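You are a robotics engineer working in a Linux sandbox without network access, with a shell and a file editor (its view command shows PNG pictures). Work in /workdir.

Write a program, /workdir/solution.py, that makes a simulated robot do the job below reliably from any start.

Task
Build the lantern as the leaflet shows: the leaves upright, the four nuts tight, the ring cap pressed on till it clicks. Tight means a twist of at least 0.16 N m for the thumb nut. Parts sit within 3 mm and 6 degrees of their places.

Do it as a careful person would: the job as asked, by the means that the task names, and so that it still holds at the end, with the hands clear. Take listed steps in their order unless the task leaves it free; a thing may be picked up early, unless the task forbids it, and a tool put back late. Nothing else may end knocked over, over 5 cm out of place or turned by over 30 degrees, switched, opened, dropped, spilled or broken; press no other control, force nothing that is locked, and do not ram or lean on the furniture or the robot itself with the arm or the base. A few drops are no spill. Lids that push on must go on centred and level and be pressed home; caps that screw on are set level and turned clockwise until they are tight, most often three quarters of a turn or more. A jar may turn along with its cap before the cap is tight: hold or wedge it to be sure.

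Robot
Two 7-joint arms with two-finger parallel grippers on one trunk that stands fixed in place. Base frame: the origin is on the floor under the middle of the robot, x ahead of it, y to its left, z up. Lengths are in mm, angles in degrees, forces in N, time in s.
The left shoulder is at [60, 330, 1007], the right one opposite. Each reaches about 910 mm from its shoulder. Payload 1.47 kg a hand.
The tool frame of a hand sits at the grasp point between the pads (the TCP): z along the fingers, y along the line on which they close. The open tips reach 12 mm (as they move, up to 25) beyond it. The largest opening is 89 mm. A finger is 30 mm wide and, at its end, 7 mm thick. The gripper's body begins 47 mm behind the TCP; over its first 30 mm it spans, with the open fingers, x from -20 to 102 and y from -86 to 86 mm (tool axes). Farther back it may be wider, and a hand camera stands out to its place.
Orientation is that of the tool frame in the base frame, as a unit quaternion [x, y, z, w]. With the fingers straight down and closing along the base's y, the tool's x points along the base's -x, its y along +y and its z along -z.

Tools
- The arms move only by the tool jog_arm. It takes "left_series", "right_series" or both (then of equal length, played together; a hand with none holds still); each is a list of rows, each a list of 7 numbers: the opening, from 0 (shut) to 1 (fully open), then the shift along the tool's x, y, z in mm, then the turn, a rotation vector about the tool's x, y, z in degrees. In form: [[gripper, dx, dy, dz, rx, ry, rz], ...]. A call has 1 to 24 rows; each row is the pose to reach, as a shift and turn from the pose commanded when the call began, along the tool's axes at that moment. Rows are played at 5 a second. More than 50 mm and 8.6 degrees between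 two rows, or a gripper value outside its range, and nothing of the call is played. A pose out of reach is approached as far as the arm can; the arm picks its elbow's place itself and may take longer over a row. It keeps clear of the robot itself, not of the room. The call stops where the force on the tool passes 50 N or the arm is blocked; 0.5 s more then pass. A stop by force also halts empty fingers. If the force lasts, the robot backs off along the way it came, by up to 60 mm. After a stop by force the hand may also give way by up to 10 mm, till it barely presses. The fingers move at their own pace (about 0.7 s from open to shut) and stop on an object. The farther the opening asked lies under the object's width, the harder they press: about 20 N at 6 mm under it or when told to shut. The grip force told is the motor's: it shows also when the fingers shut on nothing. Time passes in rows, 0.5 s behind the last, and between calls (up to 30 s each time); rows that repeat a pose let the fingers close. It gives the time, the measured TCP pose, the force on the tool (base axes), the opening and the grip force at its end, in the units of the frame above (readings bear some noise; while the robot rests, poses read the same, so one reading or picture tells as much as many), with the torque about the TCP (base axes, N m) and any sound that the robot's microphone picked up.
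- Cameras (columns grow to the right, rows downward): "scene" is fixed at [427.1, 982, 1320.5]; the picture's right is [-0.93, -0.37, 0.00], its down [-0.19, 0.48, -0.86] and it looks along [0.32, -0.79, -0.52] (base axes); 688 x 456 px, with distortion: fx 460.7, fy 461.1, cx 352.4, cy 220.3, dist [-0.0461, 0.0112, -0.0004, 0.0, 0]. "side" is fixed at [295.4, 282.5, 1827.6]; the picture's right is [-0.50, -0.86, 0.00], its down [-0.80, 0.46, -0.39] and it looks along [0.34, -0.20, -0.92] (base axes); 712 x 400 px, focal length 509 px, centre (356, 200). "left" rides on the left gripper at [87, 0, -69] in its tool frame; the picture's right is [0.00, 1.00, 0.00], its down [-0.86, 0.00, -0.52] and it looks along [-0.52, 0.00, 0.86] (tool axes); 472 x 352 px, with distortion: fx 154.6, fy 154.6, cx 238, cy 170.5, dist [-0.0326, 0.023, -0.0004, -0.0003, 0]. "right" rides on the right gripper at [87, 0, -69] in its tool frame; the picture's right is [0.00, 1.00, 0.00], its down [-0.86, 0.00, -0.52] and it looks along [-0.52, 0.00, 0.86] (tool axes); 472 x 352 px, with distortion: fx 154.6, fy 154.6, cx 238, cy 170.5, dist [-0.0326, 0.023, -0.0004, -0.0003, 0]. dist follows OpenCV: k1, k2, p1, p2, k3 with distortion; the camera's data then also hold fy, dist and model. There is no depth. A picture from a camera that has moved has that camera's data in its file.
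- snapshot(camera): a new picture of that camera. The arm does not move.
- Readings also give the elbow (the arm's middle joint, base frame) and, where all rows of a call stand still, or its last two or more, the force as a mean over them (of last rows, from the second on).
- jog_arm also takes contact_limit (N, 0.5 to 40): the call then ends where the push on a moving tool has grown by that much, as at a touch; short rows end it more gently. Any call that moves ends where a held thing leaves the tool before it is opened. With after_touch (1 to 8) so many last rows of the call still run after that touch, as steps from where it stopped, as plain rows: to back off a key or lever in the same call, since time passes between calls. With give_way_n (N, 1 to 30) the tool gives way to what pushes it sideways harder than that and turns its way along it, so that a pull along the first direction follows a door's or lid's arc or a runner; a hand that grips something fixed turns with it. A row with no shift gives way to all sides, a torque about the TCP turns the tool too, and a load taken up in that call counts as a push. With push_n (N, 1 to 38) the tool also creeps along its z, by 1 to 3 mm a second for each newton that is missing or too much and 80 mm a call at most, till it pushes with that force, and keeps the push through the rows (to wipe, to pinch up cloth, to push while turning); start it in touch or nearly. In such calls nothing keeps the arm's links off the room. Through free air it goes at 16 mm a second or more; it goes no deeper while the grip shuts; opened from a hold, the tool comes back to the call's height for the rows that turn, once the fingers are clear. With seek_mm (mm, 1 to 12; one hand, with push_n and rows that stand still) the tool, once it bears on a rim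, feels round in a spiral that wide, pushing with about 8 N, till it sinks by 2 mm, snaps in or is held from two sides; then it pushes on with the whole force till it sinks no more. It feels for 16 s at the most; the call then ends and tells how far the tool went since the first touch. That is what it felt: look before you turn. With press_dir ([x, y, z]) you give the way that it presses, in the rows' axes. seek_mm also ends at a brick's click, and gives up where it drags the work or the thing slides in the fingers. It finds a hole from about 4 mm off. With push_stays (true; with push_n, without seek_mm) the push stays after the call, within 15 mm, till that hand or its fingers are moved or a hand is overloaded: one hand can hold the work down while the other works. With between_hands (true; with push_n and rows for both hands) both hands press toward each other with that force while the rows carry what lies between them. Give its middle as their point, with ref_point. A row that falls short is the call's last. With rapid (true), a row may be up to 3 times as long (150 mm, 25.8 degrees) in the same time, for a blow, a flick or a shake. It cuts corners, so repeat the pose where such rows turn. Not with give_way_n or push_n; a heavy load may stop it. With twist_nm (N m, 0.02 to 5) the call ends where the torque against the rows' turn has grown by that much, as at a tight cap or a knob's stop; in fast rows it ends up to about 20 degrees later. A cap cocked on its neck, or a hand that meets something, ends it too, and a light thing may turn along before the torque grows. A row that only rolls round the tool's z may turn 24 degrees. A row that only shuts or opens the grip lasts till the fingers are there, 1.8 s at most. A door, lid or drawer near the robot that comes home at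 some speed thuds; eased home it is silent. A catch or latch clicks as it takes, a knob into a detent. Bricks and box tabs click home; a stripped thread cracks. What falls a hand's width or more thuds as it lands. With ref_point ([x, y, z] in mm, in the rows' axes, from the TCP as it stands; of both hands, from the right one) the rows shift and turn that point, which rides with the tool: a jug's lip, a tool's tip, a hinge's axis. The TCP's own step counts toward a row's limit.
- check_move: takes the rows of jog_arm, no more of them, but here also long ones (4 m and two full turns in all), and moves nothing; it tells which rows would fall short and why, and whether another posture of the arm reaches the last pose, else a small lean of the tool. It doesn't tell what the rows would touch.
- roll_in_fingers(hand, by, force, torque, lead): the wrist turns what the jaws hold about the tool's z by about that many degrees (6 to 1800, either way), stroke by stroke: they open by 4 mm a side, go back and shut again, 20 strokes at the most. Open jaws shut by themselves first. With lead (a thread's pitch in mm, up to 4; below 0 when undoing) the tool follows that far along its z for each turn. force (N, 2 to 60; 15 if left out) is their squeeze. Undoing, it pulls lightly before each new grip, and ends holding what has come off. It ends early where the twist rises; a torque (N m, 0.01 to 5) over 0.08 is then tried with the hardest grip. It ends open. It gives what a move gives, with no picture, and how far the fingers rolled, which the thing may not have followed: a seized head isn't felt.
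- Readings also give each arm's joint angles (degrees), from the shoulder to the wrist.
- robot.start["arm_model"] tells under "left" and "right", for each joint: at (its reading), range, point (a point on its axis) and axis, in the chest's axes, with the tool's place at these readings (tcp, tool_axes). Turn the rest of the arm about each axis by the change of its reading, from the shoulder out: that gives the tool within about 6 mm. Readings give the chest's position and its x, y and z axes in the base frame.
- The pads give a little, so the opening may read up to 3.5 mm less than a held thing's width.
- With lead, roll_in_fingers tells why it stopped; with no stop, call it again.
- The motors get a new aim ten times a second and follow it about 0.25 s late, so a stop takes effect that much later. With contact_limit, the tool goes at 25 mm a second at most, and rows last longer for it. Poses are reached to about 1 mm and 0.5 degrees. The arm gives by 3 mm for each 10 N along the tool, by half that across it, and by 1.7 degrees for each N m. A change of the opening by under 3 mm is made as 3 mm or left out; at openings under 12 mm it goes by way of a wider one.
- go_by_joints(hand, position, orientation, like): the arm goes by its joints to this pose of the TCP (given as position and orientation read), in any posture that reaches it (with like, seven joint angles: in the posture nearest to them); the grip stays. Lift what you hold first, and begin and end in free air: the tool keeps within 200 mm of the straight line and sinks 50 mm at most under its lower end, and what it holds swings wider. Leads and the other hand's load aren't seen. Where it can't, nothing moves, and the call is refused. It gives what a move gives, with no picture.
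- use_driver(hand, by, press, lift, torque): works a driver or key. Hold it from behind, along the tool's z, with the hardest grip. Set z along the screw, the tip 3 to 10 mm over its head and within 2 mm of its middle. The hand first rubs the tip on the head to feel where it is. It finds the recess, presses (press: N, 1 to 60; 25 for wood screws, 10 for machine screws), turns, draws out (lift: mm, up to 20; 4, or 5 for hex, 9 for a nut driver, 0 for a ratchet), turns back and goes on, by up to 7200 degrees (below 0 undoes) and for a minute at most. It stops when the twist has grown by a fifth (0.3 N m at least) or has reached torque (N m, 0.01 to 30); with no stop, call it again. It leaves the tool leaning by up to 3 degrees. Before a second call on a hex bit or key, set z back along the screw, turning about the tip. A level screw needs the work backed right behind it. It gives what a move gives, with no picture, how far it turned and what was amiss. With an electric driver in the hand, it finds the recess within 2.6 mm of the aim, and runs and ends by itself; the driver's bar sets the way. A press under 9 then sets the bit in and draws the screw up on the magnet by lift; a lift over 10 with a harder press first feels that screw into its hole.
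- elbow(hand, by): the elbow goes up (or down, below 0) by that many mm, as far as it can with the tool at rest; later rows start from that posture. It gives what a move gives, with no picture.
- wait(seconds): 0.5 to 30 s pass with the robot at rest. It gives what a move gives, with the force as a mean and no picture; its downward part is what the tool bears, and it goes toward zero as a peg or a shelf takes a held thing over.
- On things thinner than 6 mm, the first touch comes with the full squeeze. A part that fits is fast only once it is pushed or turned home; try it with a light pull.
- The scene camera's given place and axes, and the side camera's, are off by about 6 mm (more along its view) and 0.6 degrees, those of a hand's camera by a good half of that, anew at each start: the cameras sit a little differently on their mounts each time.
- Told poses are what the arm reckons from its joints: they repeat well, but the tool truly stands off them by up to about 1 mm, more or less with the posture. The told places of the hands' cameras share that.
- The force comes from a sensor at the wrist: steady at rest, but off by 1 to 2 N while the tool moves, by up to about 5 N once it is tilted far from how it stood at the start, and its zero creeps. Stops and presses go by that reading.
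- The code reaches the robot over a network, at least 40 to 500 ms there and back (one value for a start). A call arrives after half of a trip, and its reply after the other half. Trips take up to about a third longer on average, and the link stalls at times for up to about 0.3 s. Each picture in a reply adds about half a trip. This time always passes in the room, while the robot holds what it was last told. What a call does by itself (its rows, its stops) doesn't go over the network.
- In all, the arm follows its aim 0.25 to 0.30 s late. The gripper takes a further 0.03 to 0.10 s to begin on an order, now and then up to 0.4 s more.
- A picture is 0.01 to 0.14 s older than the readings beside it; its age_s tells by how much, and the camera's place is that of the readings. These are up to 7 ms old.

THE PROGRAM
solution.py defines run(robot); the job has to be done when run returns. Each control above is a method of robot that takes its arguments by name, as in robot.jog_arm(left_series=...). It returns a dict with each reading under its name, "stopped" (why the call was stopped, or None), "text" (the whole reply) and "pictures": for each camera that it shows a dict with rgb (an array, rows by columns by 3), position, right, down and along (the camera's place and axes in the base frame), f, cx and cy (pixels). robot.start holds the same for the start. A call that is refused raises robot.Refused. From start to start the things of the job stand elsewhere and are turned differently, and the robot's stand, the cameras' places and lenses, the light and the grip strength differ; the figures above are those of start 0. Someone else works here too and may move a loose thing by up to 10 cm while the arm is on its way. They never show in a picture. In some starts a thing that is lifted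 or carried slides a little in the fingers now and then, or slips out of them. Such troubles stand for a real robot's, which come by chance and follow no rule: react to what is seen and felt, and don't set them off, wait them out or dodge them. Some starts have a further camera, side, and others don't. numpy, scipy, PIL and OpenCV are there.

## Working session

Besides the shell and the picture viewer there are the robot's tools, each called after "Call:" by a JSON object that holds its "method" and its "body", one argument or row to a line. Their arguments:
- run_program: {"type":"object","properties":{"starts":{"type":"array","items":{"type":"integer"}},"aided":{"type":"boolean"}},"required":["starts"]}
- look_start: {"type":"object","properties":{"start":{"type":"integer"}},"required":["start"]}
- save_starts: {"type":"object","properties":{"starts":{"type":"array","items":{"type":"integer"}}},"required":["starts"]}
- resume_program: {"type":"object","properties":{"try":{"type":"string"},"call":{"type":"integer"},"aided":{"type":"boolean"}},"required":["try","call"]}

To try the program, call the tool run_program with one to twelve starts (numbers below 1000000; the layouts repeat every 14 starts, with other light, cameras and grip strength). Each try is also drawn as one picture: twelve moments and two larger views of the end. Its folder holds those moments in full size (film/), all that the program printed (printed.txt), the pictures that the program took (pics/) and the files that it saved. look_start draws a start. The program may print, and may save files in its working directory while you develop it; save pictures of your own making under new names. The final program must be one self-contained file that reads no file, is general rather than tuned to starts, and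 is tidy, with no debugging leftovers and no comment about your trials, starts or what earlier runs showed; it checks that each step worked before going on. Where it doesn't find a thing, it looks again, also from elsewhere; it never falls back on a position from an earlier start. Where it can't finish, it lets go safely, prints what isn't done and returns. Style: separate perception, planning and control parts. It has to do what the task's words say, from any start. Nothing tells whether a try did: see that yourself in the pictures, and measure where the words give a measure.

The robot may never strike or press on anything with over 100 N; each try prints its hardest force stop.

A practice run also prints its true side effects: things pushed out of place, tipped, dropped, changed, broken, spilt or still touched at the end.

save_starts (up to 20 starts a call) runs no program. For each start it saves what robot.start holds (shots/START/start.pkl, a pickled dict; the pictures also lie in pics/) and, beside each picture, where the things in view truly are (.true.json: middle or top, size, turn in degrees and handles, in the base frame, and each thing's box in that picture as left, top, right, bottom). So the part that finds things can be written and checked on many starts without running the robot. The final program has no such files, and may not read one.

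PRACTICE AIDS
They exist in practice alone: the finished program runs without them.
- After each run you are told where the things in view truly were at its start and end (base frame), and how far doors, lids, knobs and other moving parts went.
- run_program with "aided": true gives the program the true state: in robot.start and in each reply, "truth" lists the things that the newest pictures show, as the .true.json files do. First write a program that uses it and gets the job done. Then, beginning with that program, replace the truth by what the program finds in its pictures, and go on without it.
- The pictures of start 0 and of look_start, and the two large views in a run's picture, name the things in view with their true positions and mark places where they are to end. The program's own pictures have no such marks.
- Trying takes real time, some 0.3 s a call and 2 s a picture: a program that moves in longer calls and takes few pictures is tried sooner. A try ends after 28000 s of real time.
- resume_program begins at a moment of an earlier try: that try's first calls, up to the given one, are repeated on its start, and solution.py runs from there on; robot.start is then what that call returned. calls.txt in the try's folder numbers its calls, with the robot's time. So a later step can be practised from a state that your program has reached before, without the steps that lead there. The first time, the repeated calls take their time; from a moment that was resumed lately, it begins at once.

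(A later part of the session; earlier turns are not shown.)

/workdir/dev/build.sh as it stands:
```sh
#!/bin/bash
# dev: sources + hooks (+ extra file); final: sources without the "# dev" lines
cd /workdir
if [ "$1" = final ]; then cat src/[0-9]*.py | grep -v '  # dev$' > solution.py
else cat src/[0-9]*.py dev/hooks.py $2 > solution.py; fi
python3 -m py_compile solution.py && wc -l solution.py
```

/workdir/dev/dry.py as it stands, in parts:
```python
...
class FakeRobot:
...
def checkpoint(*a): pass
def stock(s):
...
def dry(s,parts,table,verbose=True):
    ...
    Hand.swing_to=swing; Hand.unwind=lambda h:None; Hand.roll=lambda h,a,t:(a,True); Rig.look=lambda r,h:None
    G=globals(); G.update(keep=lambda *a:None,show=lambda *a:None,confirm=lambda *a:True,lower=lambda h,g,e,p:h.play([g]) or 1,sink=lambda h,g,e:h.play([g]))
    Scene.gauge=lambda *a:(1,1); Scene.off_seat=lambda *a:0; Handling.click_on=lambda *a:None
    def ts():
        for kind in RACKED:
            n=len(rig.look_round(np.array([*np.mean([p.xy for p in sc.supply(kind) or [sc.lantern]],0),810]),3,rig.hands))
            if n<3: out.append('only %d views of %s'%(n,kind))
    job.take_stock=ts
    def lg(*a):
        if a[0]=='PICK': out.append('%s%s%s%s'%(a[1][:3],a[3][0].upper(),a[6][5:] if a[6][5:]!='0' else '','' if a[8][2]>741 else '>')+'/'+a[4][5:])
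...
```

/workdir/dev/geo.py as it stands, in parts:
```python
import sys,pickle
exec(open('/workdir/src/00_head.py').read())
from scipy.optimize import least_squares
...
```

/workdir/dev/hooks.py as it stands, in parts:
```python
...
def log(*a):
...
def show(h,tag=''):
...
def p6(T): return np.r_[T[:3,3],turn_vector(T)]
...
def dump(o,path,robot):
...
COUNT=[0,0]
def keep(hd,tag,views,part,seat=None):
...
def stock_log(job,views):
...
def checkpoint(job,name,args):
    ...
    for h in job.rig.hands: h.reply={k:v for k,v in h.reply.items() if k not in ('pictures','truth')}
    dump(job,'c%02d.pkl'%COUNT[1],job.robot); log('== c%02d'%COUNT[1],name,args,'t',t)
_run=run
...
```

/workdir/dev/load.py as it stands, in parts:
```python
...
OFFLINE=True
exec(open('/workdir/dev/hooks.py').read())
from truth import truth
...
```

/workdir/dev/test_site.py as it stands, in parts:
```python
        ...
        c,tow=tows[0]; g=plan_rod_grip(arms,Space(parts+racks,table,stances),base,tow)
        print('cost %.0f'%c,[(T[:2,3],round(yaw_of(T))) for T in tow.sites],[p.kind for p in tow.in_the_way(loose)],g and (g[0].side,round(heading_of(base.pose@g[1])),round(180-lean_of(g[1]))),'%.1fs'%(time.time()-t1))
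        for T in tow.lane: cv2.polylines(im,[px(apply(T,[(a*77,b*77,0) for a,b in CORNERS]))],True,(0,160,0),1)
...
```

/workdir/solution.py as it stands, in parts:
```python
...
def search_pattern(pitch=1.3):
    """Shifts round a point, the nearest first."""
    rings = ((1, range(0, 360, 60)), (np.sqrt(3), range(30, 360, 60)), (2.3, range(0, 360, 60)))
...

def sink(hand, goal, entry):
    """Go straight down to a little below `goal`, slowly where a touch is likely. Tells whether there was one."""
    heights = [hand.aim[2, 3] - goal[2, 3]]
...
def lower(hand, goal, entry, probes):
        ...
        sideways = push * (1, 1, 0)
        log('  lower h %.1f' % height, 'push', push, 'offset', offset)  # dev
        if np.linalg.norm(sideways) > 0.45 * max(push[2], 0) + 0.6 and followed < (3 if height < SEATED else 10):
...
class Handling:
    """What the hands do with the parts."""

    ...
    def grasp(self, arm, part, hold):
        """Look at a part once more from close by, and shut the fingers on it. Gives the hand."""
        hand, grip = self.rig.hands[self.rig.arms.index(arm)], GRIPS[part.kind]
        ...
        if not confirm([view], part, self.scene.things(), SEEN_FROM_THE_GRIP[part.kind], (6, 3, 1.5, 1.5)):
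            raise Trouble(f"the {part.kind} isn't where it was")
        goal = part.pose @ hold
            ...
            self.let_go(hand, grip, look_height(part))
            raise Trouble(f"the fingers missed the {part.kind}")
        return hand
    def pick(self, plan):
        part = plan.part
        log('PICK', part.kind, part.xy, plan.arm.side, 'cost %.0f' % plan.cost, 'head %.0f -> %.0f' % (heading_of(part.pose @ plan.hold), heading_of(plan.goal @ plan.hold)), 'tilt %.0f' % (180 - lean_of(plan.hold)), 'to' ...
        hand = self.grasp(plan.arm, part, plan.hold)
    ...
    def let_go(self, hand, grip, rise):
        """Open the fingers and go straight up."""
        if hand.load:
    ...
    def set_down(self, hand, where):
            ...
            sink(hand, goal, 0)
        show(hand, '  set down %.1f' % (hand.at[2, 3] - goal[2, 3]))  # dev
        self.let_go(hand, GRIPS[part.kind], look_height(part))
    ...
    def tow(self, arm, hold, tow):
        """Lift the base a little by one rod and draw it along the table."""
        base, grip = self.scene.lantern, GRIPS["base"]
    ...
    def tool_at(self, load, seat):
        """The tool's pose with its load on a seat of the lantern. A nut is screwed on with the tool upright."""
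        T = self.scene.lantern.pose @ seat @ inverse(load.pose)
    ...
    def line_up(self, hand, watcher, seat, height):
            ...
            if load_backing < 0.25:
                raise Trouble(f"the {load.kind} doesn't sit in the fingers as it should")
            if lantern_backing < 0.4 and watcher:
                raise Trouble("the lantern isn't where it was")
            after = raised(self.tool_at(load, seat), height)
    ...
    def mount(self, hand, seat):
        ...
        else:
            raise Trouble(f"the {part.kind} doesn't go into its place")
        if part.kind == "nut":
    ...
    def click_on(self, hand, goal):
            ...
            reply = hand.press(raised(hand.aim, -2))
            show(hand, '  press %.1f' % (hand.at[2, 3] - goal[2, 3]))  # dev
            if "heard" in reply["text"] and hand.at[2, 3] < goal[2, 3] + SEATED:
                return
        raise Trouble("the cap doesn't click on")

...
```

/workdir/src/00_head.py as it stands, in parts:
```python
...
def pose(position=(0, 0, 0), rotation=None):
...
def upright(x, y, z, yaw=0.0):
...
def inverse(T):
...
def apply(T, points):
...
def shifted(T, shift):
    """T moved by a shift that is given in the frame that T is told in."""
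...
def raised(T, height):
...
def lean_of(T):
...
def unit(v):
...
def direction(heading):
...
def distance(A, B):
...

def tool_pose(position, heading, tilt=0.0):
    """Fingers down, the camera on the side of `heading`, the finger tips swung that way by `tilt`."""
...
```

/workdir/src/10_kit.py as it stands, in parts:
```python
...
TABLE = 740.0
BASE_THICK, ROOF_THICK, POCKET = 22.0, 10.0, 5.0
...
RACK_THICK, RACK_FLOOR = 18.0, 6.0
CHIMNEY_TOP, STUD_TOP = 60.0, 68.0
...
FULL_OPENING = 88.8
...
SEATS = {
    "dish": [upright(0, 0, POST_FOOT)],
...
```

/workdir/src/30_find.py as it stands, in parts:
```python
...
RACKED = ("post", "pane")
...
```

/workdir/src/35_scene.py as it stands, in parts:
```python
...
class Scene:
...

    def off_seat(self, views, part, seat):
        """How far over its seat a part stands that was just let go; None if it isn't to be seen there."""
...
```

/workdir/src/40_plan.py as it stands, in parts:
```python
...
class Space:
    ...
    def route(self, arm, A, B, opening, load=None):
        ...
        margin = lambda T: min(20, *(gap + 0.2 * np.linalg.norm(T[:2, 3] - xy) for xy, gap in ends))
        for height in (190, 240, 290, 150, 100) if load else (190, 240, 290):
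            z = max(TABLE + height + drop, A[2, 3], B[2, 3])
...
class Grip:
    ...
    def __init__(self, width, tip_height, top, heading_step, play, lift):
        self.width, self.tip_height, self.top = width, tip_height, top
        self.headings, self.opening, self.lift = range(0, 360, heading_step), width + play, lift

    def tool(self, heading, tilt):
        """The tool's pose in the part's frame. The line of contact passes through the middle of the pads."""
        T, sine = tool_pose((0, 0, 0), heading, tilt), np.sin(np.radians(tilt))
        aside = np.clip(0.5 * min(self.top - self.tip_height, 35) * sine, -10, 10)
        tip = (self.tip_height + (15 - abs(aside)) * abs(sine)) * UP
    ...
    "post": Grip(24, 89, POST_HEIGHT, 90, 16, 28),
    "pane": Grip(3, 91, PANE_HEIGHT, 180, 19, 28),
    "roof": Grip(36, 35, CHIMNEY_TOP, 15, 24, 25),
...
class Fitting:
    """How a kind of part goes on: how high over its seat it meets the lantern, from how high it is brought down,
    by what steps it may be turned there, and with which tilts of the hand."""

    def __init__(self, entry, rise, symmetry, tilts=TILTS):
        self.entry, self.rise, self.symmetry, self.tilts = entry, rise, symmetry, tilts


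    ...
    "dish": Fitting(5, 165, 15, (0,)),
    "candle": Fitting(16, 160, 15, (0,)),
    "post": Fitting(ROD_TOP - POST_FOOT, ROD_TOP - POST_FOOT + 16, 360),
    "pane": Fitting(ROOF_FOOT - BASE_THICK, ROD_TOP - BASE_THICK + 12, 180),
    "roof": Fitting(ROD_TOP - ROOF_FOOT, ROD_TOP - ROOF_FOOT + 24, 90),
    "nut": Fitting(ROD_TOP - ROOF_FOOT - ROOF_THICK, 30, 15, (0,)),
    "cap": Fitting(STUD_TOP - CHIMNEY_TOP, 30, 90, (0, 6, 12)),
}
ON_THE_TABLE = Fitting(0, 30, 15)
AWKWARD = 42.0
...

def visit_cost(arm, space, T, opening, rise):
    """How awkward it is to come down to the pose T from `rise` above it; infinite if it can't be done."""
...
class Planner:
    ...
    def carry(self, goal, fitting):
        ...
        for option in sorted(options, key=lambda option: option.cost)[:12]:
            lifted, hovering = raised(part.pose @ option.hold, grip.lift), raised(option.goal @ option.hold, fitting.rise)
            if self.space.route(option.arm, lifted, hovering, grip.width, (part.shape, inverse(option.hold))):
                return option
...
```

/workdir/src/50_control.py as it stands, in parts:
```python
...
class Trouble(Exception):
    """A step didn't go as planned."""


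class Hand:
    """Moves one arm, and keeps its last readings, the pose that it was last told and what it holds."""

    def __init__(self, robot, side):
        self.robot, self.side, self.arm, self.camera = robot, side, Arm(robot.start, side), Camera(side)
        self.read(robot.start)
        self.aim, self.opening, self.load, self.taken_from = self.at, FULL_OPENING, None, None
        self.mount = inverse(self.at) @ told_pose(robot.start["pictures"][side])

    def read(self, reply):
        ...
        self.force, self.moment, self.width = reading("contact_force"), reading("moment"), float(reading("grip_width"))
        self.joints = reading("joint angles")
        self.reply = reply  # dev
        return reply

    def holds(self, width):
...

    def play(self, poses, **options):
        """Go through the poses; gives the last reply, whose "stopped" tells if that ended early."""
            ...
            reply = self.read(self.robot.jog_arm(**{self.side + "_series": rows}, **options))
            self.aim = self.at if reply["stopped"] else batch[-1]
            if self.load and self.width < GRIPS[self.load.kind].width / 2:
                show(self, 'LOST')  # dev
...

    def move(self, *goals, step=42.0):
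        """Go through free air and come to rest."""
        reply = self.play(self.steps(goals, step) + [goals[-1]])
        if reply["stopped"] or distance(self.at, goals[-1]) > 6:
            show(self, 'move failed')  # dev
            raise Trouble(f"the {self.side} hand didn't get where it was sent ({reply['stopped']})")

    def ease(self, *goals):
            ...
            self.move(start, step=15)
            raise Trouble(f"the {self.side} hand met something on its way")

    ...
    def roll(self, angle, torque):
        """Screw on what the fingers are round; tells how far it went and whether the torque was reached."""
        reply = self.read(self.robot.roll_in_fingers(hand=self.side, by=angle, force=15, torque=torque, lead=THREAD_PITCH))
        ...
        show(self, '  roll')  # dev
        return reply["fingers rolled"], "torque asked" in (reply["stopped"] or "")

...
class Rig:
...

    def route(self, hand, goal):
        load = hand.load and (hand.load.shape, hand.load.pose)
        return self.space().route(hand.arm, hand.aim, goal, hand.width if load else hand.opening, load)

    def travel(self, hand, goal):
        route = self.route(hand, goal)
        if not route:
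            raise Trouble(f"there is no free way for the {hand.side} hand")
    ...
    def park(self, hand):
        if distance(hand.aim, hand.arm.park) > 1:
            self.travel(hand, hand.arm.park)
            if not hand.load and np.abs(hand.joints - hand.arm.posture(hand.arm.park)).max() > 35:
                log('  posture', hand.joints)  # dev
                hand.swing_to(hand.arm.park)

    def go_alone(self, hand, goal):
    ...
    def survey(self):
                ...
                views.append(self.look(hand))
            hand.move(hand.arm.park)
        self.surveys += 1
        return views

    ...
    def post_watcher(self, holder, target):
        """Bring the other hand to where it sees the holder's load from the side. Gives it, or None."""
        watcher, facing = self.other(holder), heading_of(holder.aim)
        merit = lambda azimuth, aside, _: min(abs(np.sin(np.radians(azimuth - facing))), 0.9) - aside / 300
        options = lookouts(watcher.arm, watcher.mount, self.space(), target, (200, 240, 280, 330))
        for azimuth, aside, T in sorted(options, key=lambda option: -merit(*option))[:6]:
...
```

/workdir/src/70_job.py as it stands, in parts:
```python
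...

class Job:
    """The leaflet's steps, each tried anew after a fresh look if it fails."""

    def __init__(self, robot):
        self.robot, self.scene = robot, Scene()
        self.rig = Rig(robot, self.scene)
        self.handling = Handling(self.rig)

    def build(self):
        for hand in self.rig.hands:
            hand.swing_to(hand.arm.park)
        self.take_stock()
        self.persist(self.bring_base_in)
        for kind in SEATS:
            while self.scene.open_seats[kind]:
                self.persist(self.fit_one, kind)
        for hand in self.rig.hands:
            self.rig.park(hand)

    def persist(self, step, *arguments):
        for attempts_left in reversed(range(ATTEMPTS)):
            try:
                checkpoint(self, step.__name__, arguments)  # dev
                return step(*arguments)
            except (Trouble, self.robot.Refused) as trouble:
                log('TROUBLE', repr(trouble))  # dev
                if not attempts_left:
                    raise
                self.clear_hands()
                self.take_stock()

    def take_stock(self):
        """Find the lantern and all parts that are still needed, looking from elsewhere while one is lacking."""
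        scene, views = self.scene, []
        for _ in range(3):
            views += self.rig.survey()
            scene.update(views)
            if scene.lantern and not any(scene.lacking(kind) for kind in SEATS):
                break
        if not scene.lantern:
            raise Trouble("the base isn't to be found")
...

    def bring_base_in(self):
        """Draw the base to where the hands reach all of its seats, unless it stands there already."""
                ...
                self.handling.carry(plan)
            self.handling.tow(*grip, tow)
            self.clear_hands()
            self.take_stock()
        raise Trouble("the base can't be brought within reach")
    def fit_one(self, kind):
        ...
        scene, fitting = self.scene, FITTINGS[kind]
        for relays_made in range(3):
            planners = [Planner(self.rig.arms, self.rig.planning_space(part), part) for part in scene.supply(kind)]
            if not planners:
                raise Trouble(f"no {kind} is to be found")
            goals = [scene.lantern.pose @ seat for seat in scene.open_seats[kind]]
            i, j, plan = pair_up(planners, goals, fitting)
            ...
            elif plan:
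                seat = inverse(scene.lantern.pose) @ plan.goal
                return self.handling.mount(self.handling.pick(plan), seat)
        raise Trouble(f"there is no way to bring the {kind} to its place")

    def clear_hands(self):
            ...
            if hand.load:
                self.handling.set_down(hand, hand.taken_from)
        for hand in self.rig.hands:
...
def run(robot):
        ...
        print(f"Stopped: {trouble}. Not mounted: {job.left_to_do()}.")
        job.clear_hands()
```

View /workdir/view/a.png

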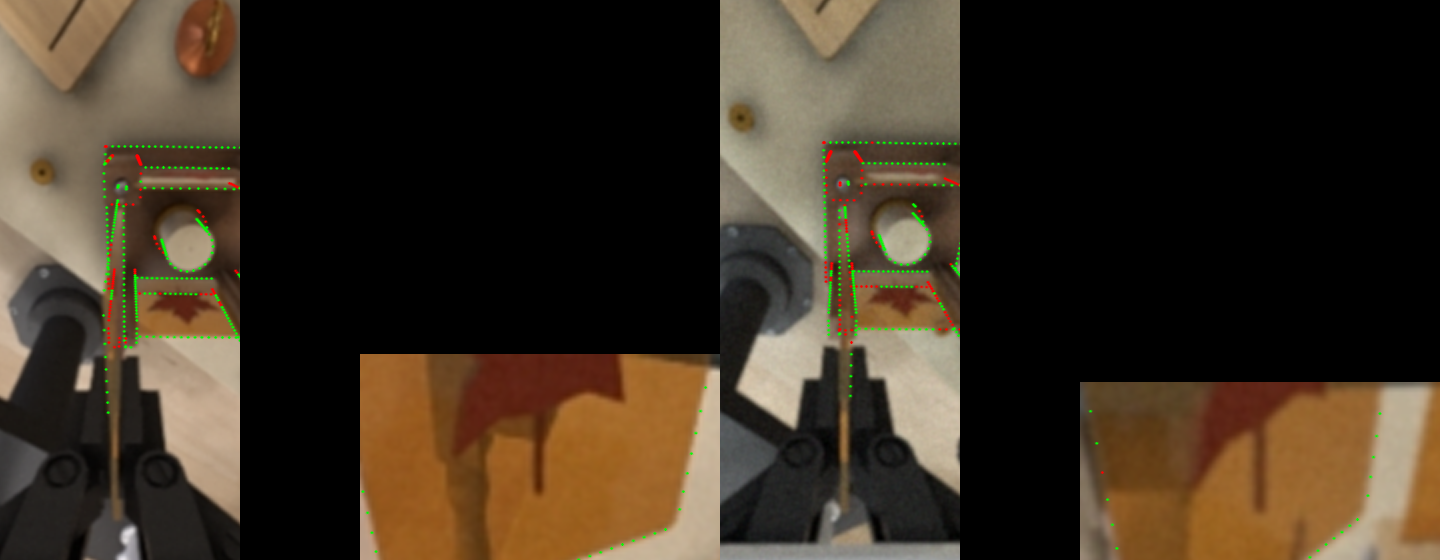

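```bash
cd /workdir; python3 - <<'EOF'
def sub(path, *pairs):
    s=open(path).read()
    for a,b in pairs:
        assert s.count(a)==1,(path,s.count(a),a)
        s=s.replace(a,b)
    open(path,'w').write(s)
def cut(path,a,b,new):
    s=open(path).read(); i=s.index(a); j=s.index(b,i) if b else len(s); open(path,'w').write(s[:i]+new+s[j:])
open('/workdir/dev/ed.py','w').write('''def sub(path, *pairs):
    path='/workdir/src/'+path if path[0]!='/' else path
    s=open(path).read()
    for a,b in pairs:
        assert s.count(a)==1,(path,s.count(a),a)
        s=s.replace(a,b)
    open(path,'w').write(s)
def cut(path,a,b,new):
    path='/workdir/src/'+path if path[0]!='/' else path
    s=open(path).read(); i=s.index(a); j=s.index(b,i) if b else len(s); open(path,'w').write(s[:i]+new+s[j:])
''')
exec(open('/workdir/dev/ed.py').read())
sub('50_control.py',
('''    """A step didn't go as planned."""
''','''    """A step didn't go as planned."""


class Touch(Trouble):
    """A hand met something in what should have been free air."""
'''),
('''        self.read(robot.start)
        self.aim, self.opening, self.load, self.taken_from = self.at, FULL_OPENING, None, None
''','''        self.heard_snap = False
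        self.read(robot.start)
        self.aim, self.opening, self.load, self.taken_from, self.took_at = self.at, FULL_OPENING, None, None, None
'''),
('''        self.joints = reading("joint angles")
''','''        self.joints = reading("joint angles")
        self.heard_snap |= any(line.startswith("heard") and ("snap" in line or "click" in line)
                               for line in reply["text"].splitlines())
'''),
('''            self.aim = self.at if reply["stopped"] else batch[-1]
''','''            self.aim = self.nearest_on_way(batch) if reply["stopped"] else batch[-1]
'''),
('''    def move(self, *goals, step=42.0):
        """Go through free air and come to rest."""
        reply = self.play(self.steps(goals, step) + [goals[-1]])
        if reply["stopped"] or distance(self.at, goals[-1]) > 6:
            show(self, 'move failed')  # dev
''','''    def nearest_on_way(self, goals):
        """After a stop the arm is told the pose on its way that it has got to."""
        return min(self.steps(goals, 0.3), key=lambda T: distance(T, self.at) + 0.5 * angle_between(T, self.at))

    def move(self, *goals, step=42.0):
        """Go through free air and come to rest."""
        reply = self.play(self.steps(goals, step) + [goals[-1]])
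        if distance(self.at, self.aim) > 2: show(self, '  off')  # dev
        if reply["stopped"] or distance(self.at, goals[-1]) > 10:
            show(self, 'move failed')  # dev
            self.aim = self.at
'''),
('''            raise Trouble(f"the {self.side} hand met something on its way")''','''            raise Touch(f"the {self.side} hand met something on its way")'''),
('''        if distance(hand.aim, hand.arm.park) > 1:
            self.travel(hand, hand.arm.park)
            if not hand.load and np.abs(hand.joints - hand.arm.posture(hand.arm.park)).max() > 35:
                log('  posture', hand.joints)  # dev
                hand.swing_to(hand.arm.park)
''','''        if distance(hand.aim, hand.arm.park) > 1:
            self.travel(hand, hand.arm.park)
            hand.swing_to(hand.arm.park)
'''),
('''            hand.move(hand.arm.park)
        self.surveys''','''            hand.move(hand.arm.park)
            hand.swing_to(hand.arm.park)
        self.surveys'''),
('''        """Bring the other hand to where it sees the holder's load from the side. Gives it, or None."""
        watcher, facing = self.other(holder), heading_of(holder.aim)
        merit = lambda azimuth, aside, _: min(abs(np.sin(np.radians(azimuth - facing))), 0.9) - aside / 300
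''','''        """Bring the other hand to where it sees the holder's load from the side, or past the fingers if
        they cover that side. Gives it, or None."""
        watcher, facing = self.other(holder), heading_of(holder.aim)
        best_sine = 0.6 if GRIPS[holder.load.kind].tip_height < 10 else 0.95
        merit = lambda azimuth, aside, _: -abs(abs(np.sin(np.radians(azimuth - facing))) - best_sine) - aside / 300
'''))
sub('00_head.py',('''def tool_pose(''','''def angle_between(A, B):
    return float(np.degrees(np.arccos(np.clip(((A[:3, :3] * B[:3, :3]).sum() - 1) / 2, -1, 1))))


def tool_pose('''))
sub('40_plan.py',
('(190, 240, 290, 150, 100) if load','(200, 245, 290, 150, 100) if load'),
('''        self.headings, self.opening, self.lift = range(0, 360, heading_step), width + play, lift
''','''        self.headings, self.opening, self.lift = range(0, 360, heading_step), width + play, lift
        self.depth = top - tip_height
'''),
('0.5 * min(self.top - self.tip_height, 35) * sine','0.5 * min(self.depth, 35) * sine'),
('"pane": Grip(3, 91,','"pane": Grip(3, 85,'),
('''    by what steps it may be turned there, and with which tilts of the hand."""

    def __init__(self, entry, rise, symmetry, tilts=TILTS):
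        self.entry, self.rise, self.symmetry, self.tilts = entry, rise, symmetry, tilts
''','''    by what steps it may be turned there, with which tilts of the hand, up to what height it counts as seated,
    and how high it rests before it is screwed or pressed home."""

    def __init__(self, entry, rise, symmetry, tilts=TILTS, play=2.5, rests_at=0.0):
        self.entry, self.rise, self.symmetry, self.tilts = entry, rise, symmetry, tilts
        self.play, self.rests_at = play, rests_at
'''),
('"candle": Fitting(16, 160, 15, (0,)),','"candle": Fitting(16, 160, 15, (0,), play=4),'),
('ROD_TOP - BASE_THICK + 12, 180),','ROD_TOP - BASE_THICK + 8, 180, play=4),'),
('30, 15, (0,)),\n    "cap": Fitting(STUD_TOP - CHIMNEY_TOP, 30, 90, (0, 6, 12)),','30, 15, (0,), play=3.5, rests_at=5.5),\n    "cap": Fitting(STUD_TOP - CHIMNEY_TOP, 30, 90, (0, 6, 12), rests_at=7.0),'),
('ON_THE_TABLE = Fitting(0, 30, 15)','ON_THE_TABLE = Fitting(0, 45, 15, play=40)\nIN_THE_RACK = Fitting(RACK_THICK - RACK_FLOOR, 50, 360, play=5)'))
cut('35_scene.py','    def off_seat(',None,'''    def seen_on_seat(self, views, part, seat):
        """Whether the views show a part in its place on the lantern."""
        part.pose = self.lantern.pose @ seat
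        scenery = self.things()
        fit(views, {self.lantern: NEARLY_STILL}, scenery, (2, 1.5), {view: OTHER_ARM for view in views[1:]})
        part.pose = self.lantern.pose @ seat
        fit(views, {part: (0.5, 0.5, 0.5, 0.3, 0.3, 1)}, scenery, (3, 2, 1.5))
        log('  on_seat', p6(inverse(self.lantern.pose @ seat) @ part.pose), 'sup %.2f' % support(views, part, scenery))  # dev
        return support(views, part, scenery) > 0.2
''')
EOF
cat > src/60_skills.py <<'EOF'


# ======================================================================================
# Control: taking, setting down and fitting parts
# ======================================================================================

NUT_TORQUES = (0.25, 0.25, 0.25, 0.25, 0.2)
CAP_FORCE = 18.0


def search_pattern(pitch=1.3):
    """Shifts round a point, the nearest first."""
    rings = ((1, range(0, 360, 60)), (np.sqrt(3), range(30, 360, 60)), (2.3, range(0, 360, 60)))
    return [radius * pitch * direction(heading) for radius, headings in rings for heading in headings]


def sink(hand, goal, entry):
    """Go straight down to a little below `goal`, slowly where a touch is likely. Tells whether there was one."""
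    heights = [hand.aim[2, 3] - goal[2, 3]]
    while heights[-1] > -7:
        slow = heights[-1] < 9 or -3 < heights[-1] - entry < 8
        heights.append(heights[-1] - (1.2 if slow else 5.0))
    return bool(hand.play([raised(goal, height) for height in heights], contact_limit=3.0)["stopped"])


def lower(hand, goal, fitting, probes):
    """Bring the load down till it rests on the seat that the tool's pose `goal` stands for. Where it is held up,
    it follows the slant that it bears on, or else tries up to `probes` places round about. Tells whether it sits."""
    goal = raised(goal, fitting.rests_at)
    hand.press(raised(goal, hand.aim[2, 3] - goal[2, 3]))
    free, pattern, offset, followed = hand.force, search_pattern()[:probes], np.zeros(3), 0
    while sink(hand, shifted(goal, offset), fitting.entry - fitting.rests_at):
        hand.press(raised(shifted(goal, offset), hand.at[2, 3] - goal[2, 3] - 2.0))
        height, push = hand.at[2, 3] - goal[2, 3], hand.force - free
        sideways = np.hypot(push[0], push[1])
        log('  lower h %.1f' % height, 'push', push, 'offset', offset)  # dev
        if sideways > 0.45 * max(push[2], 0) + 0.6 and followed < (3 if height < fitting.play else 10):
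            offset, followed = offset + np.clip(0.2 * sideways, 0.5, 1.0) * unit(push * (1, 1, 0)), followed + 1
        elif push[2] < 1.5 and followed < 10:
            followed += 1
            continue
        elif height < fitting.play:
            return True
        elif pattern:
            offset = pattern.pop(0)
        else:
            return False
        hand.move(raised(hand.aim, 5), raised(shifted(goal, offset), height + 3), step=3)
    return False


def tighten(hand, goal):
    """Screw the nut between the fingers down till it is tight on its seat."""
    for torque in NUT_TORQUES:
        if hand.roll(1200, torque):
            log('  tight', torque, 'h %.1f' % (hand.at[2, 3] - goal[2, 3]))  # dev
            return hand.at[2, 3] - goal[2, 3] < 3.5
    return False


def click_on(hand, goal):
    """Press the cap down till it snaps on. If no snap was heard, a light pull tells whether it holds."""
    while not hand.heard_snap and hand.force[2] < CAP_FORCE and hand.aim[2, 3] > goal[2, 3] - 20:
        hand.press(raised(hand.aim, -2))
        show(hand, '  press %.1f' % (hand.at[2, 3] - goal[2, 3]))  # dev
    if hand.heard_snap:
        return True
    hand.press(raised(hand.at, 3))
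    show(hand, '  pull')  # dev
    return hand.force[2] < -2.5


class Handling:
    """What the hands do with the parts."""

    def __init__(self, rig):
        self.rig, self.scene = rig, rig.scene

    def grasp(self, arm, part, hold):
        """Look at a part once more from close by, and shut the fingers on it. Gives the hand."""
        hand, grip = self.rig.hands[self.rig.arms.index(arm)], GRIPS[part.kind]
        hand.opening = grip.opening
        self.rig.go_alone(hand, raised(part.pose @ hold, look_height(part)))
        view = self.rig.look(hand)
        keep(self, 'pre_' + part.kind, [view], part)  # dev
        if not confirm([view], part, self.scene.things(), SEEN_FROM_THE_GRIP[part.kind], (6, 3, 1.5, 1.5)):
            raise Trouble(f"the {part.kind} isn't where it was")
        goal = part.pose @ hold
        hand.ease(raised(goal, hand.aim[2, 3] - goal[2, 3]), goal)
        hand.set_fingers(0)
        show(hand, '  shut')  # dev
        if not hand.holds(grip.width):
            self.let_go(hand, grip, look_height(part))
            raise Trouble(f"the fingers missed the {part.kind}")
        return hand

    def pick(self, plan):
        part = plan.part
        log('PICK', part.kind, part.xy, plan.arm.side, 'cost %.0f' % plan.cost, 'head %.0f -> %.0f' % (heading_of(part.pose @ plan.hold), heading_of(plan.goal @ plan.hold)), 'tilt %.0f' % (180 - lean_of(plan.hold)), 'to', plan.goal[:3, 3])  # dev
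        hand = self.grasp(plan.arm, part, plan.hold)
        hand.load, hand.taken_from, hand.took_at = part, part.pose, hand.aim
        part.pose, part.hand = inverse(plan.hold), hand.side
        hand.move(raised(hand.aim, GRIPS[part.kind].lift), step=8)
        return hand

    def let_go(self, hand, grip, rise):
        """Open the fingers and go straight up."""
        hand.unload()
        hand.play([pose(hand.at[:3, 3], hand.aim[:3, :3])])
        hand.set_fingers(grip.opening)
        hand.move(hand.arm.within_reach(raised(hand.aim, rise)), step=20)

    def set_down(self, hand, where):
        """Stand the load on the table at the pose `where`."""
        part, goal = hand.load, where @ inverse(hand.load.pose)
        self.rig.go_alone(hand, raised(goal, ON_THE_TABLE.rise))
        if not lower(hand, goal, ON_THE_TABLE, 0):
            raise Trouble(f"the {part.kind} doesn't come to stand on the table")
        show(hand, '  set down %.1f' % (hand.at[2, 3] - goal[2, 3]))  # dev
        self.let_go(hand, GRIPS[part.kind], look_height(part))
        part.pose = pose((*part.xy, TABLE), where[:3, :3])

    def put_back(self, hand):
        """Return the load to where it was taken from."""
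        part, where = hand.load, hand.taken_from
        if where[2, 3] < TABLE + 1:
            return self.set_down(hand, where)
        self.rig.go_alone(hand, raised(hand.took_at, IN_THE_RACK.rise))
        self.gauge(hand, self.rig.post_watcher(hand, raised(where, 100)[:3, 3]))
        slide = where[2, 3] - (hand.took_at @ part.pose)[2, 3]
        if not lower(hand, raised(hand.took_at, slide), IN_THE_RACK, 18):
            hand.move(raised(hand.took_at, IN_THE_RACK.rise), step=8)
            raise Trouble(f"the {part.kind} doesn't go back into its rack")
        self.let_go(hand, GRIPS[part.kind], look_height(part))
        part.pose = where

    def carry(self, plan):
        self.set_down(self.pick(plan), plan.goal)

    def tow(self, arm, hold, tow):
        """Lift the base a little by one rod and draw it along the table."""
        base, grip = self.scene.lantern, GRIPS["base"]
        log('TOW', p6(base.pose), 'to', [p6(T) for T in tow.sites], arm.side, 'tilt %.0f' % (180 - lean_of(hold)))  # dev
        hand = self.grasp(arm, base, hold)
        start, way = hand.aim, (tow.end - apply(base.pose, tow.rod)) * (1, 1, 0)
        try:
            hand.move(raised(start, grip.lift), step=2)
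            show(hand, '  lifted')  # dev
            hand.move(raised(shifted(start, way), grip.lift), step=8)
            show(hand, '  towed')  # dev
        finally:
            base.pose = towed(base.pose, tow.rod, apply(hand.at @ inverse(hold), tow.rod), np.mean(TRAILER_LENGTHS))
            hand.play(hand.steps([raised(hand.aim, start[2, 3] - hand.aim[2, 3])], 2))
            self.let_go(hand, grip, 70)

    def tool_at(self, load, seat):
        """The tool's pose with its load on a seat of the lantern. A nut is screwed on with the tool upright."""
        T = self.scene.lantern.pose @ seat @ inverse(load.pose)
        if load.kind == "nut":
            T = tool_pose((0, 0, 0), heading_of(T))
            T = shifted(T, (self.scene.lantern.pose @ seat)[:3, 3] - apply(T, load.pose[:3, 3]))
        return T

    def gauge(self, hand, watcher):
        """See just how the load sits in the fingers and where the lantern stands. Gives the support of both."""
        own, watching = self.rig.look(hand), [self.rig.look(watcher)] if watcher else []
        keep(self, 'gauge_' + hand.load.kind, [own] + watching, hand.load)  # dev
        return self.scene.gauge(own, watching, hand.load, GRIPS[hand.load.kind].depth)

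    def line_up(self, hand, watcher, seat, height):
        """Bring the load to a height over its seat, and work out the tool's pose for the seat anew."""
        load = hand.load
        hand.ease(hand.arm.within_reach(raised(self.tool_at(load, seat), height)))
        load_backing, lantern_backing = self.gauge(hand, watcher)
        if load_backing < 0.25:
            raise Trouble(f"the {load.kind} doesn't sit in the fingers as it should")
        if lantern_backing < 0.4 and watcher:
            raise Trouble("the lantern isn't where it was")
        return self.tool_at(load, seat)

    def seat_load(self, hand, seat):
        """Bring the load down on a seat of the lantern, with the other hand watching. It comes to a halt so
        high that no slide in the fingers lets it strike. Gives the tool's pose for the seat, and the watcher."""
        part, fitting = hand.load, FITTINGS[hand.load.kind]
        hover = max(fitting.rise, fitting.entry + GRIPS[part.kind].depth)
        self.rig.go_alone(hand, hand.arm.within_reach(raised(self.tool_at(part, seat), hover)))
        target = raised(self.scene.lantern.pose @ seat, fitting.entry + part.shape.height / 4)[:3, 3]
        watcher = self.rig.post_watcher(hand, target)
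        for probes in (6, 6, 18):
            try:
                goal = self.line_up(hand, watcher, seat, hover)
                if hover > fitting.entry + 60:
                    goal = self.line_up(hand, watcher, seat, fitting.entry + 20)
                hand.ease(raised(goal, min(hand.aim[2, 3] - goal[2, 3], fitting.entry + 14)))
                if lower(hand, goal, fitting, probes):
                    return goal, watcher
            except Touch:
                goal = self.tool_at(part, seat)
            hand.move(raised(hand.aim, max(goal[2, 3] + fitting.rise - hand.aim[2, 3], 0)), step=8)
        raise Trouble(f"the {part.kind} doesn't go into its place")

    def mount(self, hand, seat):
        """Fit the load on a seat of the lantern, and see that it is fast or stays there."""
        part, hand.heard_snap = hand.load, False
        goal, watcher = self.seat_load(hand, seat)
        grip, rise = GRIPS[part.kind], look_height(part)
        if part.kind == "nut":
            self.rig.park(self.rig.other(hand))
            hand.unload()
            try:
                done = tighten(hand, goal)
            finally:
                self.let_go(hand, grip, rise)
                hand.unwind()
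        elif part.kind == "cap":
            if not click_on(hand, goal):
                hand.move(raised(goal, FITTINGS["cap"].rise), step=8)
                raise Trouble("the cap doesn't click on")
            self.let_go(hand, grip, rise)
            done = True
        else:
            self.let_go(hand, grip, rise)
            views = [self.rig.look(each) for each in (hand, watcher) if each]
            keep(self, 'done_' + part.kind, views, part, seat)  # dev
            done = self.scene.seen_on_seat(views, part, seat)
        if not done:
            raise Trouble(f"the {part.kind} isn't fast in its place")
        log('MOUNTED', part.kind, 't', hand.reply['t'])  # dev
        self.scene.add_to_lantern(part, seat)
EOF
python3 - <<'EOF'
exec(open('/workdir/dev/ed.py').read())
sub('50_control.py',
('''    def play(self, poses''','''    def unload(self):
        """From now on the load counts as standing where it is."""
        if self.load:
            self.load.pose, self.load.hand, self.load = self.at @ self.load.pose, None, None

    def play(self, poses'''),
('''tells how far it went and whether the torque was reached."""''','''tells whether the torque was reached."""'''),
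('''        return reply["fingers rolled"], "torque asked" in (reply["stopped"] or "")''','''        return "torque asked" in (reply["stopped"] or "")'''))
cut('70_job.py','class Job:','    def bring_base_in','''class Job:
    """The leaflet's steps, each tried anew after a fresh look if it fails."""

    def __init__(self, robot):
        self.robot, self.scene = robot, Scene()
        self.rig = Rig(robot, self.scene)
        self.handling = Handling(self.rig)
        self.survey, self.studied = [], set()

    def build(self):
        for hand in self.rig.hands:
            hand.swing_to(hand.arm.park)
        self.persist(self.bring_base_in)
        for kind in SEATS:
            while self.scene.open_seats[kind]:
                self.persist(self.fit_one, kind)
        self.clear_hands()

    def persist(self, step, *arguments):
        for attempts_left in reversed(range(ATTEMPTS)):
            try:
                checkpoint(self, step.__name__, arguments)  # dev
                if not self.survey:
                    self.take_stock()
                return step(*arguments)
            except (Trouble, self.robot.Refused) as trouble:
                log('TROUBLE', repr(trouble))  # dev
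                self.survey = []
                if not attempts_left:
                    raise

    def take_stock(self):
        """Find the lantern and all parts that are still needed, looking from elsewhere while one is lacking."""
        self.clear_hands()
        scene, views = self.scene, []
        for _ in range(3):
            views += self.rig.survey()
            scene.update(views)
            if scene.lantern and not any(scene.lacking(kind) for kind in SEATS):
                break
        if not scene.lantern:
            raise Trouble("the base isn't to be found")
        self.survey, self.studied = views, set()
        log('STOCK', 'base', p6(scene.lantern.pose), {k: scene.lacking(k) for k in SEATS if scene.lacking(k)}, 't', self.rig.hands[1].reply['t'])  # dev
        stock_log(self, views)  # dev

    def study(self, kind):
        """Take a closer look at the posts or the panes: where just they stand, and where the grooves are."""
        parts, scenery = self.scene.supply(kind), self.scene.things()
        middle = np.array([*np.mean([part.xy for part in parts], 0), TABLE + 70])
        views = self.survey + self.rig.look_round(middle, 3, self.rig.hands)
        fit(views, {part: FREEDOM[kind] for part in parts}, scenery, (2, 1.5), {view: ARM_SLACK for view in views})
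        leads = [orient_post(views, post, scenery) for post in parts if kind == "post"]
        log('  leads', np.array(leads))  # dev
        self.studied.add(kind)

''')
sub('70_job.py',
('''            self.handling.tow(*grip, tow)
            self.clear_hands()
''','''            self.handling.tow(*grip, tow)
'''),
('''        for relays_made in range(3):
            planners = [Planner(self.rig.arms, self.rig.planning_space(part), part) for part in scene.supply(kind)]
            if not planners:
                raise Trouble(f"no {kind} is to be found")
''','''        if not scene.supply(kind):
            raise Trouble(f"no {kind} is to be found")
        if kind in RACKED and kind not in self.studied:
            self.study(kind)
        for relays_made in range(3):
            planners = [Planner(self.rig.arms, self.rig.planning_space(part), part) for part in scene.supply(kind)]
'''),
('''                seat = inverse(scene.lantern.pose) @ plan.goal
                return self.handling.mount(self.handling.pick(plan), seat)
''','''                seat, hand = inverse(scene.lantern.pose) @ plan.goal, self.handling.pick(plan)
                self.handling.mount(hand, seat)
                return self.rig.park(hand)
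'''),
('self.handling.set_down(hand, hand.taken_from)','self.handling.put_back(hand)'),
('''        job.clear_hands()''','''        try:
            job.clear_hands()
        except (Trouble, robot.Refused) as trouble:
            print(f"The hands aren't clear: {trouble}.")'''))
sub('/workdir/dev/hooks.py',("    dump(job,'c%02d.pkl'%COUNT[1],job.robot);","    for v in job.survey: v.maps={}\n    sv=job.survey; job.survey=[(v.camera,v.reply['pictures'][v.camera.name],v.tools,v.openings) for v in sv] if len(job.studied)<2 and job.scene.open_seats['pane'] else sv and [None]\n    dump(job,'c%02d.pkl'%COUNT[1],job.robot); job.survey=sv;"))
sub('/workdir/dev/dry.py',
("lower=lambda h,g,e,p:h.play([g]) or 1,sink=lambda h,g,e:h.play([g]))","lower=lambda h,g,e,p:h.play([g]) or 1,click_on=lambda *a:True,tighten=lambda *a:True)"),
("Scene.off_seat=lambda *a:0; Handling.click_on=lambda *a:None","Scene.seen_on_seat=lambda *a:1"),
("""    def ts():
        for kind in RACKED:
            n=len(rig.look_round(np.array([*np.mean([p.xy for p in sc.supply(kind) or [sc.lantern]],0),810]),3,rig.hands))
            if n<3: out.append('only %d views of %s'%(n,kind))
    job.take_stock=ts
""","""    def ts(): job.clear_hands(); job.survey=[1]
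    def study(kind):
        n=len(rig.look_round(np.array([*np.mean([p.xy for p in sc.supply(kind) or [sc.lantern]],0),810]),3,rig.hands)); job.studied.add(kind)
        if n<3: out.append('only %d views of %s'%(n,kind))
    job.take_stock=ts; job.study=study
"""))
EOF
(python3 dev/dry.py 0 1 2 3 4 5 6 > /tmp/d1 2>&1 &  python3 dev/dry.py 7 8 9 10 11 12 13 > /tmp/d2 2>&1; wait); cut -c1-330 /tmp/d1 /tmp/d2
```

```text
0 OK 20s [inf/93] canL>/0 nutL>/1 nutR>/2 nutL>/3 TOWL(603,110,27) [43/42] disL/15 canL/10 posR6/10 posR30/18 posR6/23 posR30/24 panL/12 panL/8 panL/13 panL/6 rooR12/11 nutL/15 nutL/17 nutR/17 nutL30>/18 nutL/22 capL/6
1 FAIL 8s [inf/71] nutL>/4 nutR>/3 canL>/0 TOWL(597,142,-17) [33/41] disL/14 canL/8 posR12/22 posR24/17 posR42/35 !Trouble('there is no free way for the right hand') !Trouble('there is no free way for the right hand') !Trouble('there is no free way for the right hand') !Trouble('there is no free way for the right hand')
2 OK 23s [inf/89] disL>/1 nutL>/6 nutR>/3 nutL>/3 TOWR(586,46,24) [48/47] disL/14 canL/13 posR/9 posR/7 posR18/14 posR24/21 panL/13 panL/13 panL/17 panL6/11 rooR/5 nutR/18 nutL/21 nutL/20 nutR24>/18 nutL/29 capL/2
3 OK 19s [inf/94] disL>/2 nutR>/3 nutL>/3 canL>/2 TOWL(576,49,-41) [51/50] disL/15 canL/10 posR/8 posR/3 posR18/17 posR24>/15 posL/6 panL/12 panL/4 panL/13 panL/13 rooR/3 nutL/16 nutR/19 nutR/19 nutL/23 capL/2
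4 OK 22s [inf/91] disL>/1 nutL>/2 nutR>/1 TOWL(592,28,43) [54/54] disL/15 canL/11 posR/9 posR/5 posR18/16 posR18/18 panL/12 panL/4 panL/15 panL12/21 rooR/3 nutL/18 nutL/19 nutR/26 nutR12>/9 nutL/29 capL/2
5 OK 18s [inf/64] nutR>/1 nutL>/3 TOWL(603,109,27) [43/42] disL36>/32 disL/19 canL/10 posR6/11 posR24/17 posR12/23 posR30/28 panL/10 panL/11 panL/12 panL/5 rooR12/9 nutL/17 nutR/17 nutL/19 nutR48>/31 nutL/24 capL/3
6 OK 17s [inf/67] disL>/0 nutL>/1 nutL>/1 TOWL(600,193,22) [37/39] disL/14 canL/11 posR24/20 posR12/10 posR36/25 posL36>/24 posL/5 panL/13 panL/15 panL6/15 panL12/11 rooL18/11 nutL/15 nutL/18 nutL/18 nutL/18 capL/2
7 OK 20s [inf/49] TOWR(559,-50,7) [32/26] disL12>/13 disL/15 canL6>/10 canL/10 posR/6 posR/5 posR/9 posR6/12 panL/14 panL/5 panL12/19 panL12/14 rooR42/25 nutL/15 nutL/18 nutL/19 nutR/20 capL/2
8 OK 22s [inf/151] disL>/3 nutL12>/10 nutR>/5 nutL>/2 TOWL(606,57,43) [96/91] disL/15 canL/13 posR/10 posR/9 posR24/15 posR24/18 panL6/13 panL12/25 panL6/25 panL6/8 rooR6/7 nutL/16 nutR/17 nutL/17 nutR30>/19 nutL/30 capL/2
9 OK 16s [inf/51] nutL>/2 TOWL(598,159,19) [35/35] disL/14 canL/12 posR30/21 posR12/22 posR18/23 posR18>/12 posL/8 panL/12 panL/13 panL/13 panL/6 rooR18/13 nutL/17 nutL/18 nutL/19 nutL/27 capL/2
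10 OK 21s [inf/97] disL>/2 nutL>/2 nutL>/1 TOWL(604,109,-31) [35/42] disL/15 canL/10 posR/14 posR24/22 posR24/28 posR36/23 panL/12 panL/12 panL/5 panL/12 rooL12/10 nutL/15 nutL/16 nutL/19 nutR12>/10 nutL/18 capL/2
11 OK 14s [inf/72] disL>/0 nutR>/2 nutL>/0 TOWL(584,34,-20) [36/33] disL/14 canL/10 posR/8 posR6/7 posR12/15 posR24/21 panL/9 panL6/21 panL6/16 panL12/22 rooR48/37 nutL/15 nutL/15 nutL/19 nutR/20 capL/4
12 OK 20s [inf/88] nutL>/3 nutL>/1 TOWL(576,52,-39) [49/49] disL30>/21 disL/13 canL/13 posR/9 posR/8 posR24/15 posR12/15 panL/12 panL/12 panL/13 panL/11 rooR/5 nutL/15 nutL/15 nutR/17 nutR36>/21 nutL/19 capL12/10
13 OK 20s [inf/94] disL>/1 nutL>/1 nutL>/11 nutL>/2 nutL>/6 TOWL(602,79,26) [43/46] disL/15 canL/13 posR/8 posR6/14 posR24/15 posR30/19 panL6/17 panL6/17 panL12/18 panL12/12 rooR12/9 nutL/15 nutL/17 nutR/17 nutL/31 capL/3
```

```bash
cd /workdir; python3 - <<'EOF'
exec(open('/workdir/dev/ed.py').read())
sub('40_plan.py',
('''def visit_cost(''','''def hover_height(part, fitting):
    """How far over its seat a carried part comes to a halt: so high that no slide in the fingers lets it strike."""
    return max(fitting.rise, fitting.entry + GRIPS[part.kind].depth)


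def visit_cost('''),
('''            lifted, hovering = raised(part.pose @ option.hold, grip.lift), raised(option.goal @ option.hold, fitting.rise)
''','''            lifted = raised(part.pose @ option.hold, grip.lift)
            hovering = option.arm.within_reach(raised(option.goal @ option.hold, hover_height(part, fitting)))
'''))
sub('60_skills.py',
('''        """Bring the load down on a seat of the lantern, with the other hand watching. It comes to a halt so
        high that no slide in the fingers lets it strike. Gives the tool's pose for the seat, and the watcher."""''','''        """Bring the load down on a seat of the lantern, with the other hand watching.
        Gives the tool's pose for the seat, and the watcher."""'''),
('hover = max(fitting.rise, fitting.entry + GRIPS[part.kind].depth)','hover = hover_height(part, fitting)'))
EOF
cat > /tmp/dd.py <<'EOF'
exec(open('/workdir/dev/dry.py').read().split("if __name__")[0])
orig=Space.route
def route(self,arm,A,B,opening,load=None):
    r=orig(self,arm,A,B,opening,load)
    if r is None:
        print('noroute',arm.side,p6(A)[:3],p6(B)[:3],180-lean_of(A),heading_of(A),heading_of(B),bool(load),'ends',[self.clearance(arm,T,opening,load) for T in (A,B)])
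    return r
Space.route=route
dry(int(sys.argv[1]),*stock(int(sys.argv[1])))
EOF
python3 /tmp/dd.py 1 | cut -c1-250 | tail -20
```

```text
noroute right [663.09 181.06 930.35] [ 420. -430. 1050.] 41.99999998822446 76.21960152728836 0.0 False ends [np.float64(17.59896119449945), np.float64(40.0)]
noroute right [663.09 181.06 930.35] [ 420. -430. 1050.] 41.99999998822446 76.21960152728836 0.0 False ends [np.float64(17.59896119449945), np.float64(40.0)]
noroute right [663.09 181.06 930.35] [ 420. -430. 1050.] 41.99999998822446 76.21960152728836 0.0 False ends [np.float64(17.59896119449945), np.float64(40.0)]
noroute right [663.09 181.06 930.35] [ 420. -430. 1050.] 41.99999998822446 76.21960152728836 0.0 False ends [np.float64(17.59896119449945), np.float64(40.0)]
1 FAIL 7s [inf/71] nutL>/4 nutR>/3 canL>/0 TOWL(597,142,-17) [33/41] disL/14 canL/8 posR12/22 posR24/17 posR42/35 !Trouble('there is no free way for the right hand') !Trouble('there is no free way for the right hand') !Trouble('there is no free way f
```

```bash
cd /workdir; cat > /tmp/dd.py <<'EOF'
exec(open('/workdir/dev/dry.py').read().split("if __name__")[0])
orig=Space.route
def route(self,arm,A,B,opening,load=None):
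    r=orig(self,arm,A,B,opening,load)
    if r is None:
        for h in (190,240,290):
            z=max(TABLE+h+25,A[2,3],B[2,3]); corners = [A, raised(A, z - A[2, 3]), raised(B, z - B[2, 3]), B]
            way=[arm.within_reach(T) for P, Q in zip(corners, corners[1:]) for T in arm.blend(P, Q, 25)]
            print([ (int(T[0,3]),int(T[1,3]),int(T[2,3]),round(self.clearance(arm,T,opening,load))) for T in way[:12]])
        sys.exit()
    return r
Space.route=route
dry(int(sys.argv[1]),*stock(int(sys.argv[1])))
EOF
python3 /tmp/dd.py 1 | cut -c1-350 | tail -20
```

```text
[(663, 181, 954, 30), (663, 181, 978, 31), (663, 181, 1002, 31), (663, 181, 1026, 31), (663, 181, 1050, 31), (654, 158, 1050, 24), (645, 135, 1050, 19), (636, 113, 1050, 17), (627, 90, 1050, 17), (618, 67, 1050, 18), (609, 45, 1050, 21), (600, 22, 1050, 27)]
[(663, 181, 954, 30), (663, 181, 978, 31), (663, 181, 1002, 31), (663, 181, 1026, 31), (663, 181, 1050, 31), (654, 158, 1050, 24), (645, 135, 1050, 19), (636, 113, 1050, 17), (627, 90, 1050, 17), (618, 67, 1050, 18), (609, 45, 1050, 21), (600, 22, 1050, 27)]
[(663, 181, 955, 30), (663, 181, 980, 31), (663, 181, 1005, 31), (663, 181, 1030, 31), (663, 181, 1055, 31), (654, 158, 1055, 24), (645, 135, 1055, 19), (636, 113, 1055, 17), (627, 90, 1055, 17), (618, 67, 1055, 18), (609, 45, 1055, 21), (600, 22, 1055, 27)]
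```

```bash
cd /workdir; python3 - <<'EOF'
exec(open('/workdir/dev/ed.py').read())
cut('40_plan.py','    def route(self','''

# ======================================================================================
# Planning: grips''','''    def route(self, arm, A, B, opening, load=None, berths=(20,)):
        """A way from A over the things to B, as two lists of poses: till over B, and down to it. Or None.
        Away from its ends it gives the things the first of these berths that it can."""
        hanging = np.vstack([[0, 0, 25]] + ([apply(load[1], load[0].hull)] if load else []))
        drop = max(-(hanging @ T[2, :3]).min() for T in (A, B))
        ends = [(T[:2, 3], min(self.clearance(arm, T, opening, load) - 2, 0)) for T in (A, B)]
        margin = lambda T: min(gap + 0.2 * np.linalg.norm(T[:2, 3] - xy) for xy, gap in ends)
        for berth, height in itertools.product(berths, (200, 245, 290, 150, 100) if load else (190, 240, 290)):
            z = max(TABLE + height + drop, A[2, 3], B[2, 3])
            corners = [A, raised(A, z - A[2, 3]), raised(B, z - B[2, 3]), B]
            up, across, down = ([arm.within_reach(T) for T in arm.blend(P, Q, 25)] for P, Q in zip(corners, corners[1:]))
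            if all(self.clearance(arm, T, opening, load) >= min(berth, margin(T)) for T in up + across + down):
                return up + across, down[:-1] + [B]
        return None
''')
sub('50_control.py',
('''    def route(self, hand, goal):
        load = hand.load and (hand.load.shape, hand.load.pose)
        return self.space().route(hand.arm, hand.aim, goal, hand.width if load else hand.opening, load)
''','''    def route(self, hand, goal, berths=(20,)):
        load = hand.load and (hand.load.shape, hand.load.pose)
        return self.space().route(hand.arm, hand.aim, goal, hand.width if load else hand.opening, load, berths)
'''),
('''        route = self.route(hand, goal)
        if not route:''','''        route = self.route(hand, goal, (20, 10, 2))
        if not route:'''))
EOF
python3 dev/dry.py 1 | cut -c1-330; dev/build.sh dev
```

```text
1 OK 15s [inf/71] nutL>/4 nutR>/3 canL>/0 TOWL(597,142,-17) [33/41] disL/14 canL/8 posR12/22 posR24/17 posR42/35 posR>/4 posL/7 panL6/17 panL6/10 panL12/18 panL12/9 rooR18/14 nutL/16 nutL/16 nutL/17 nutL/19 capL/2
2053 solution.py
```

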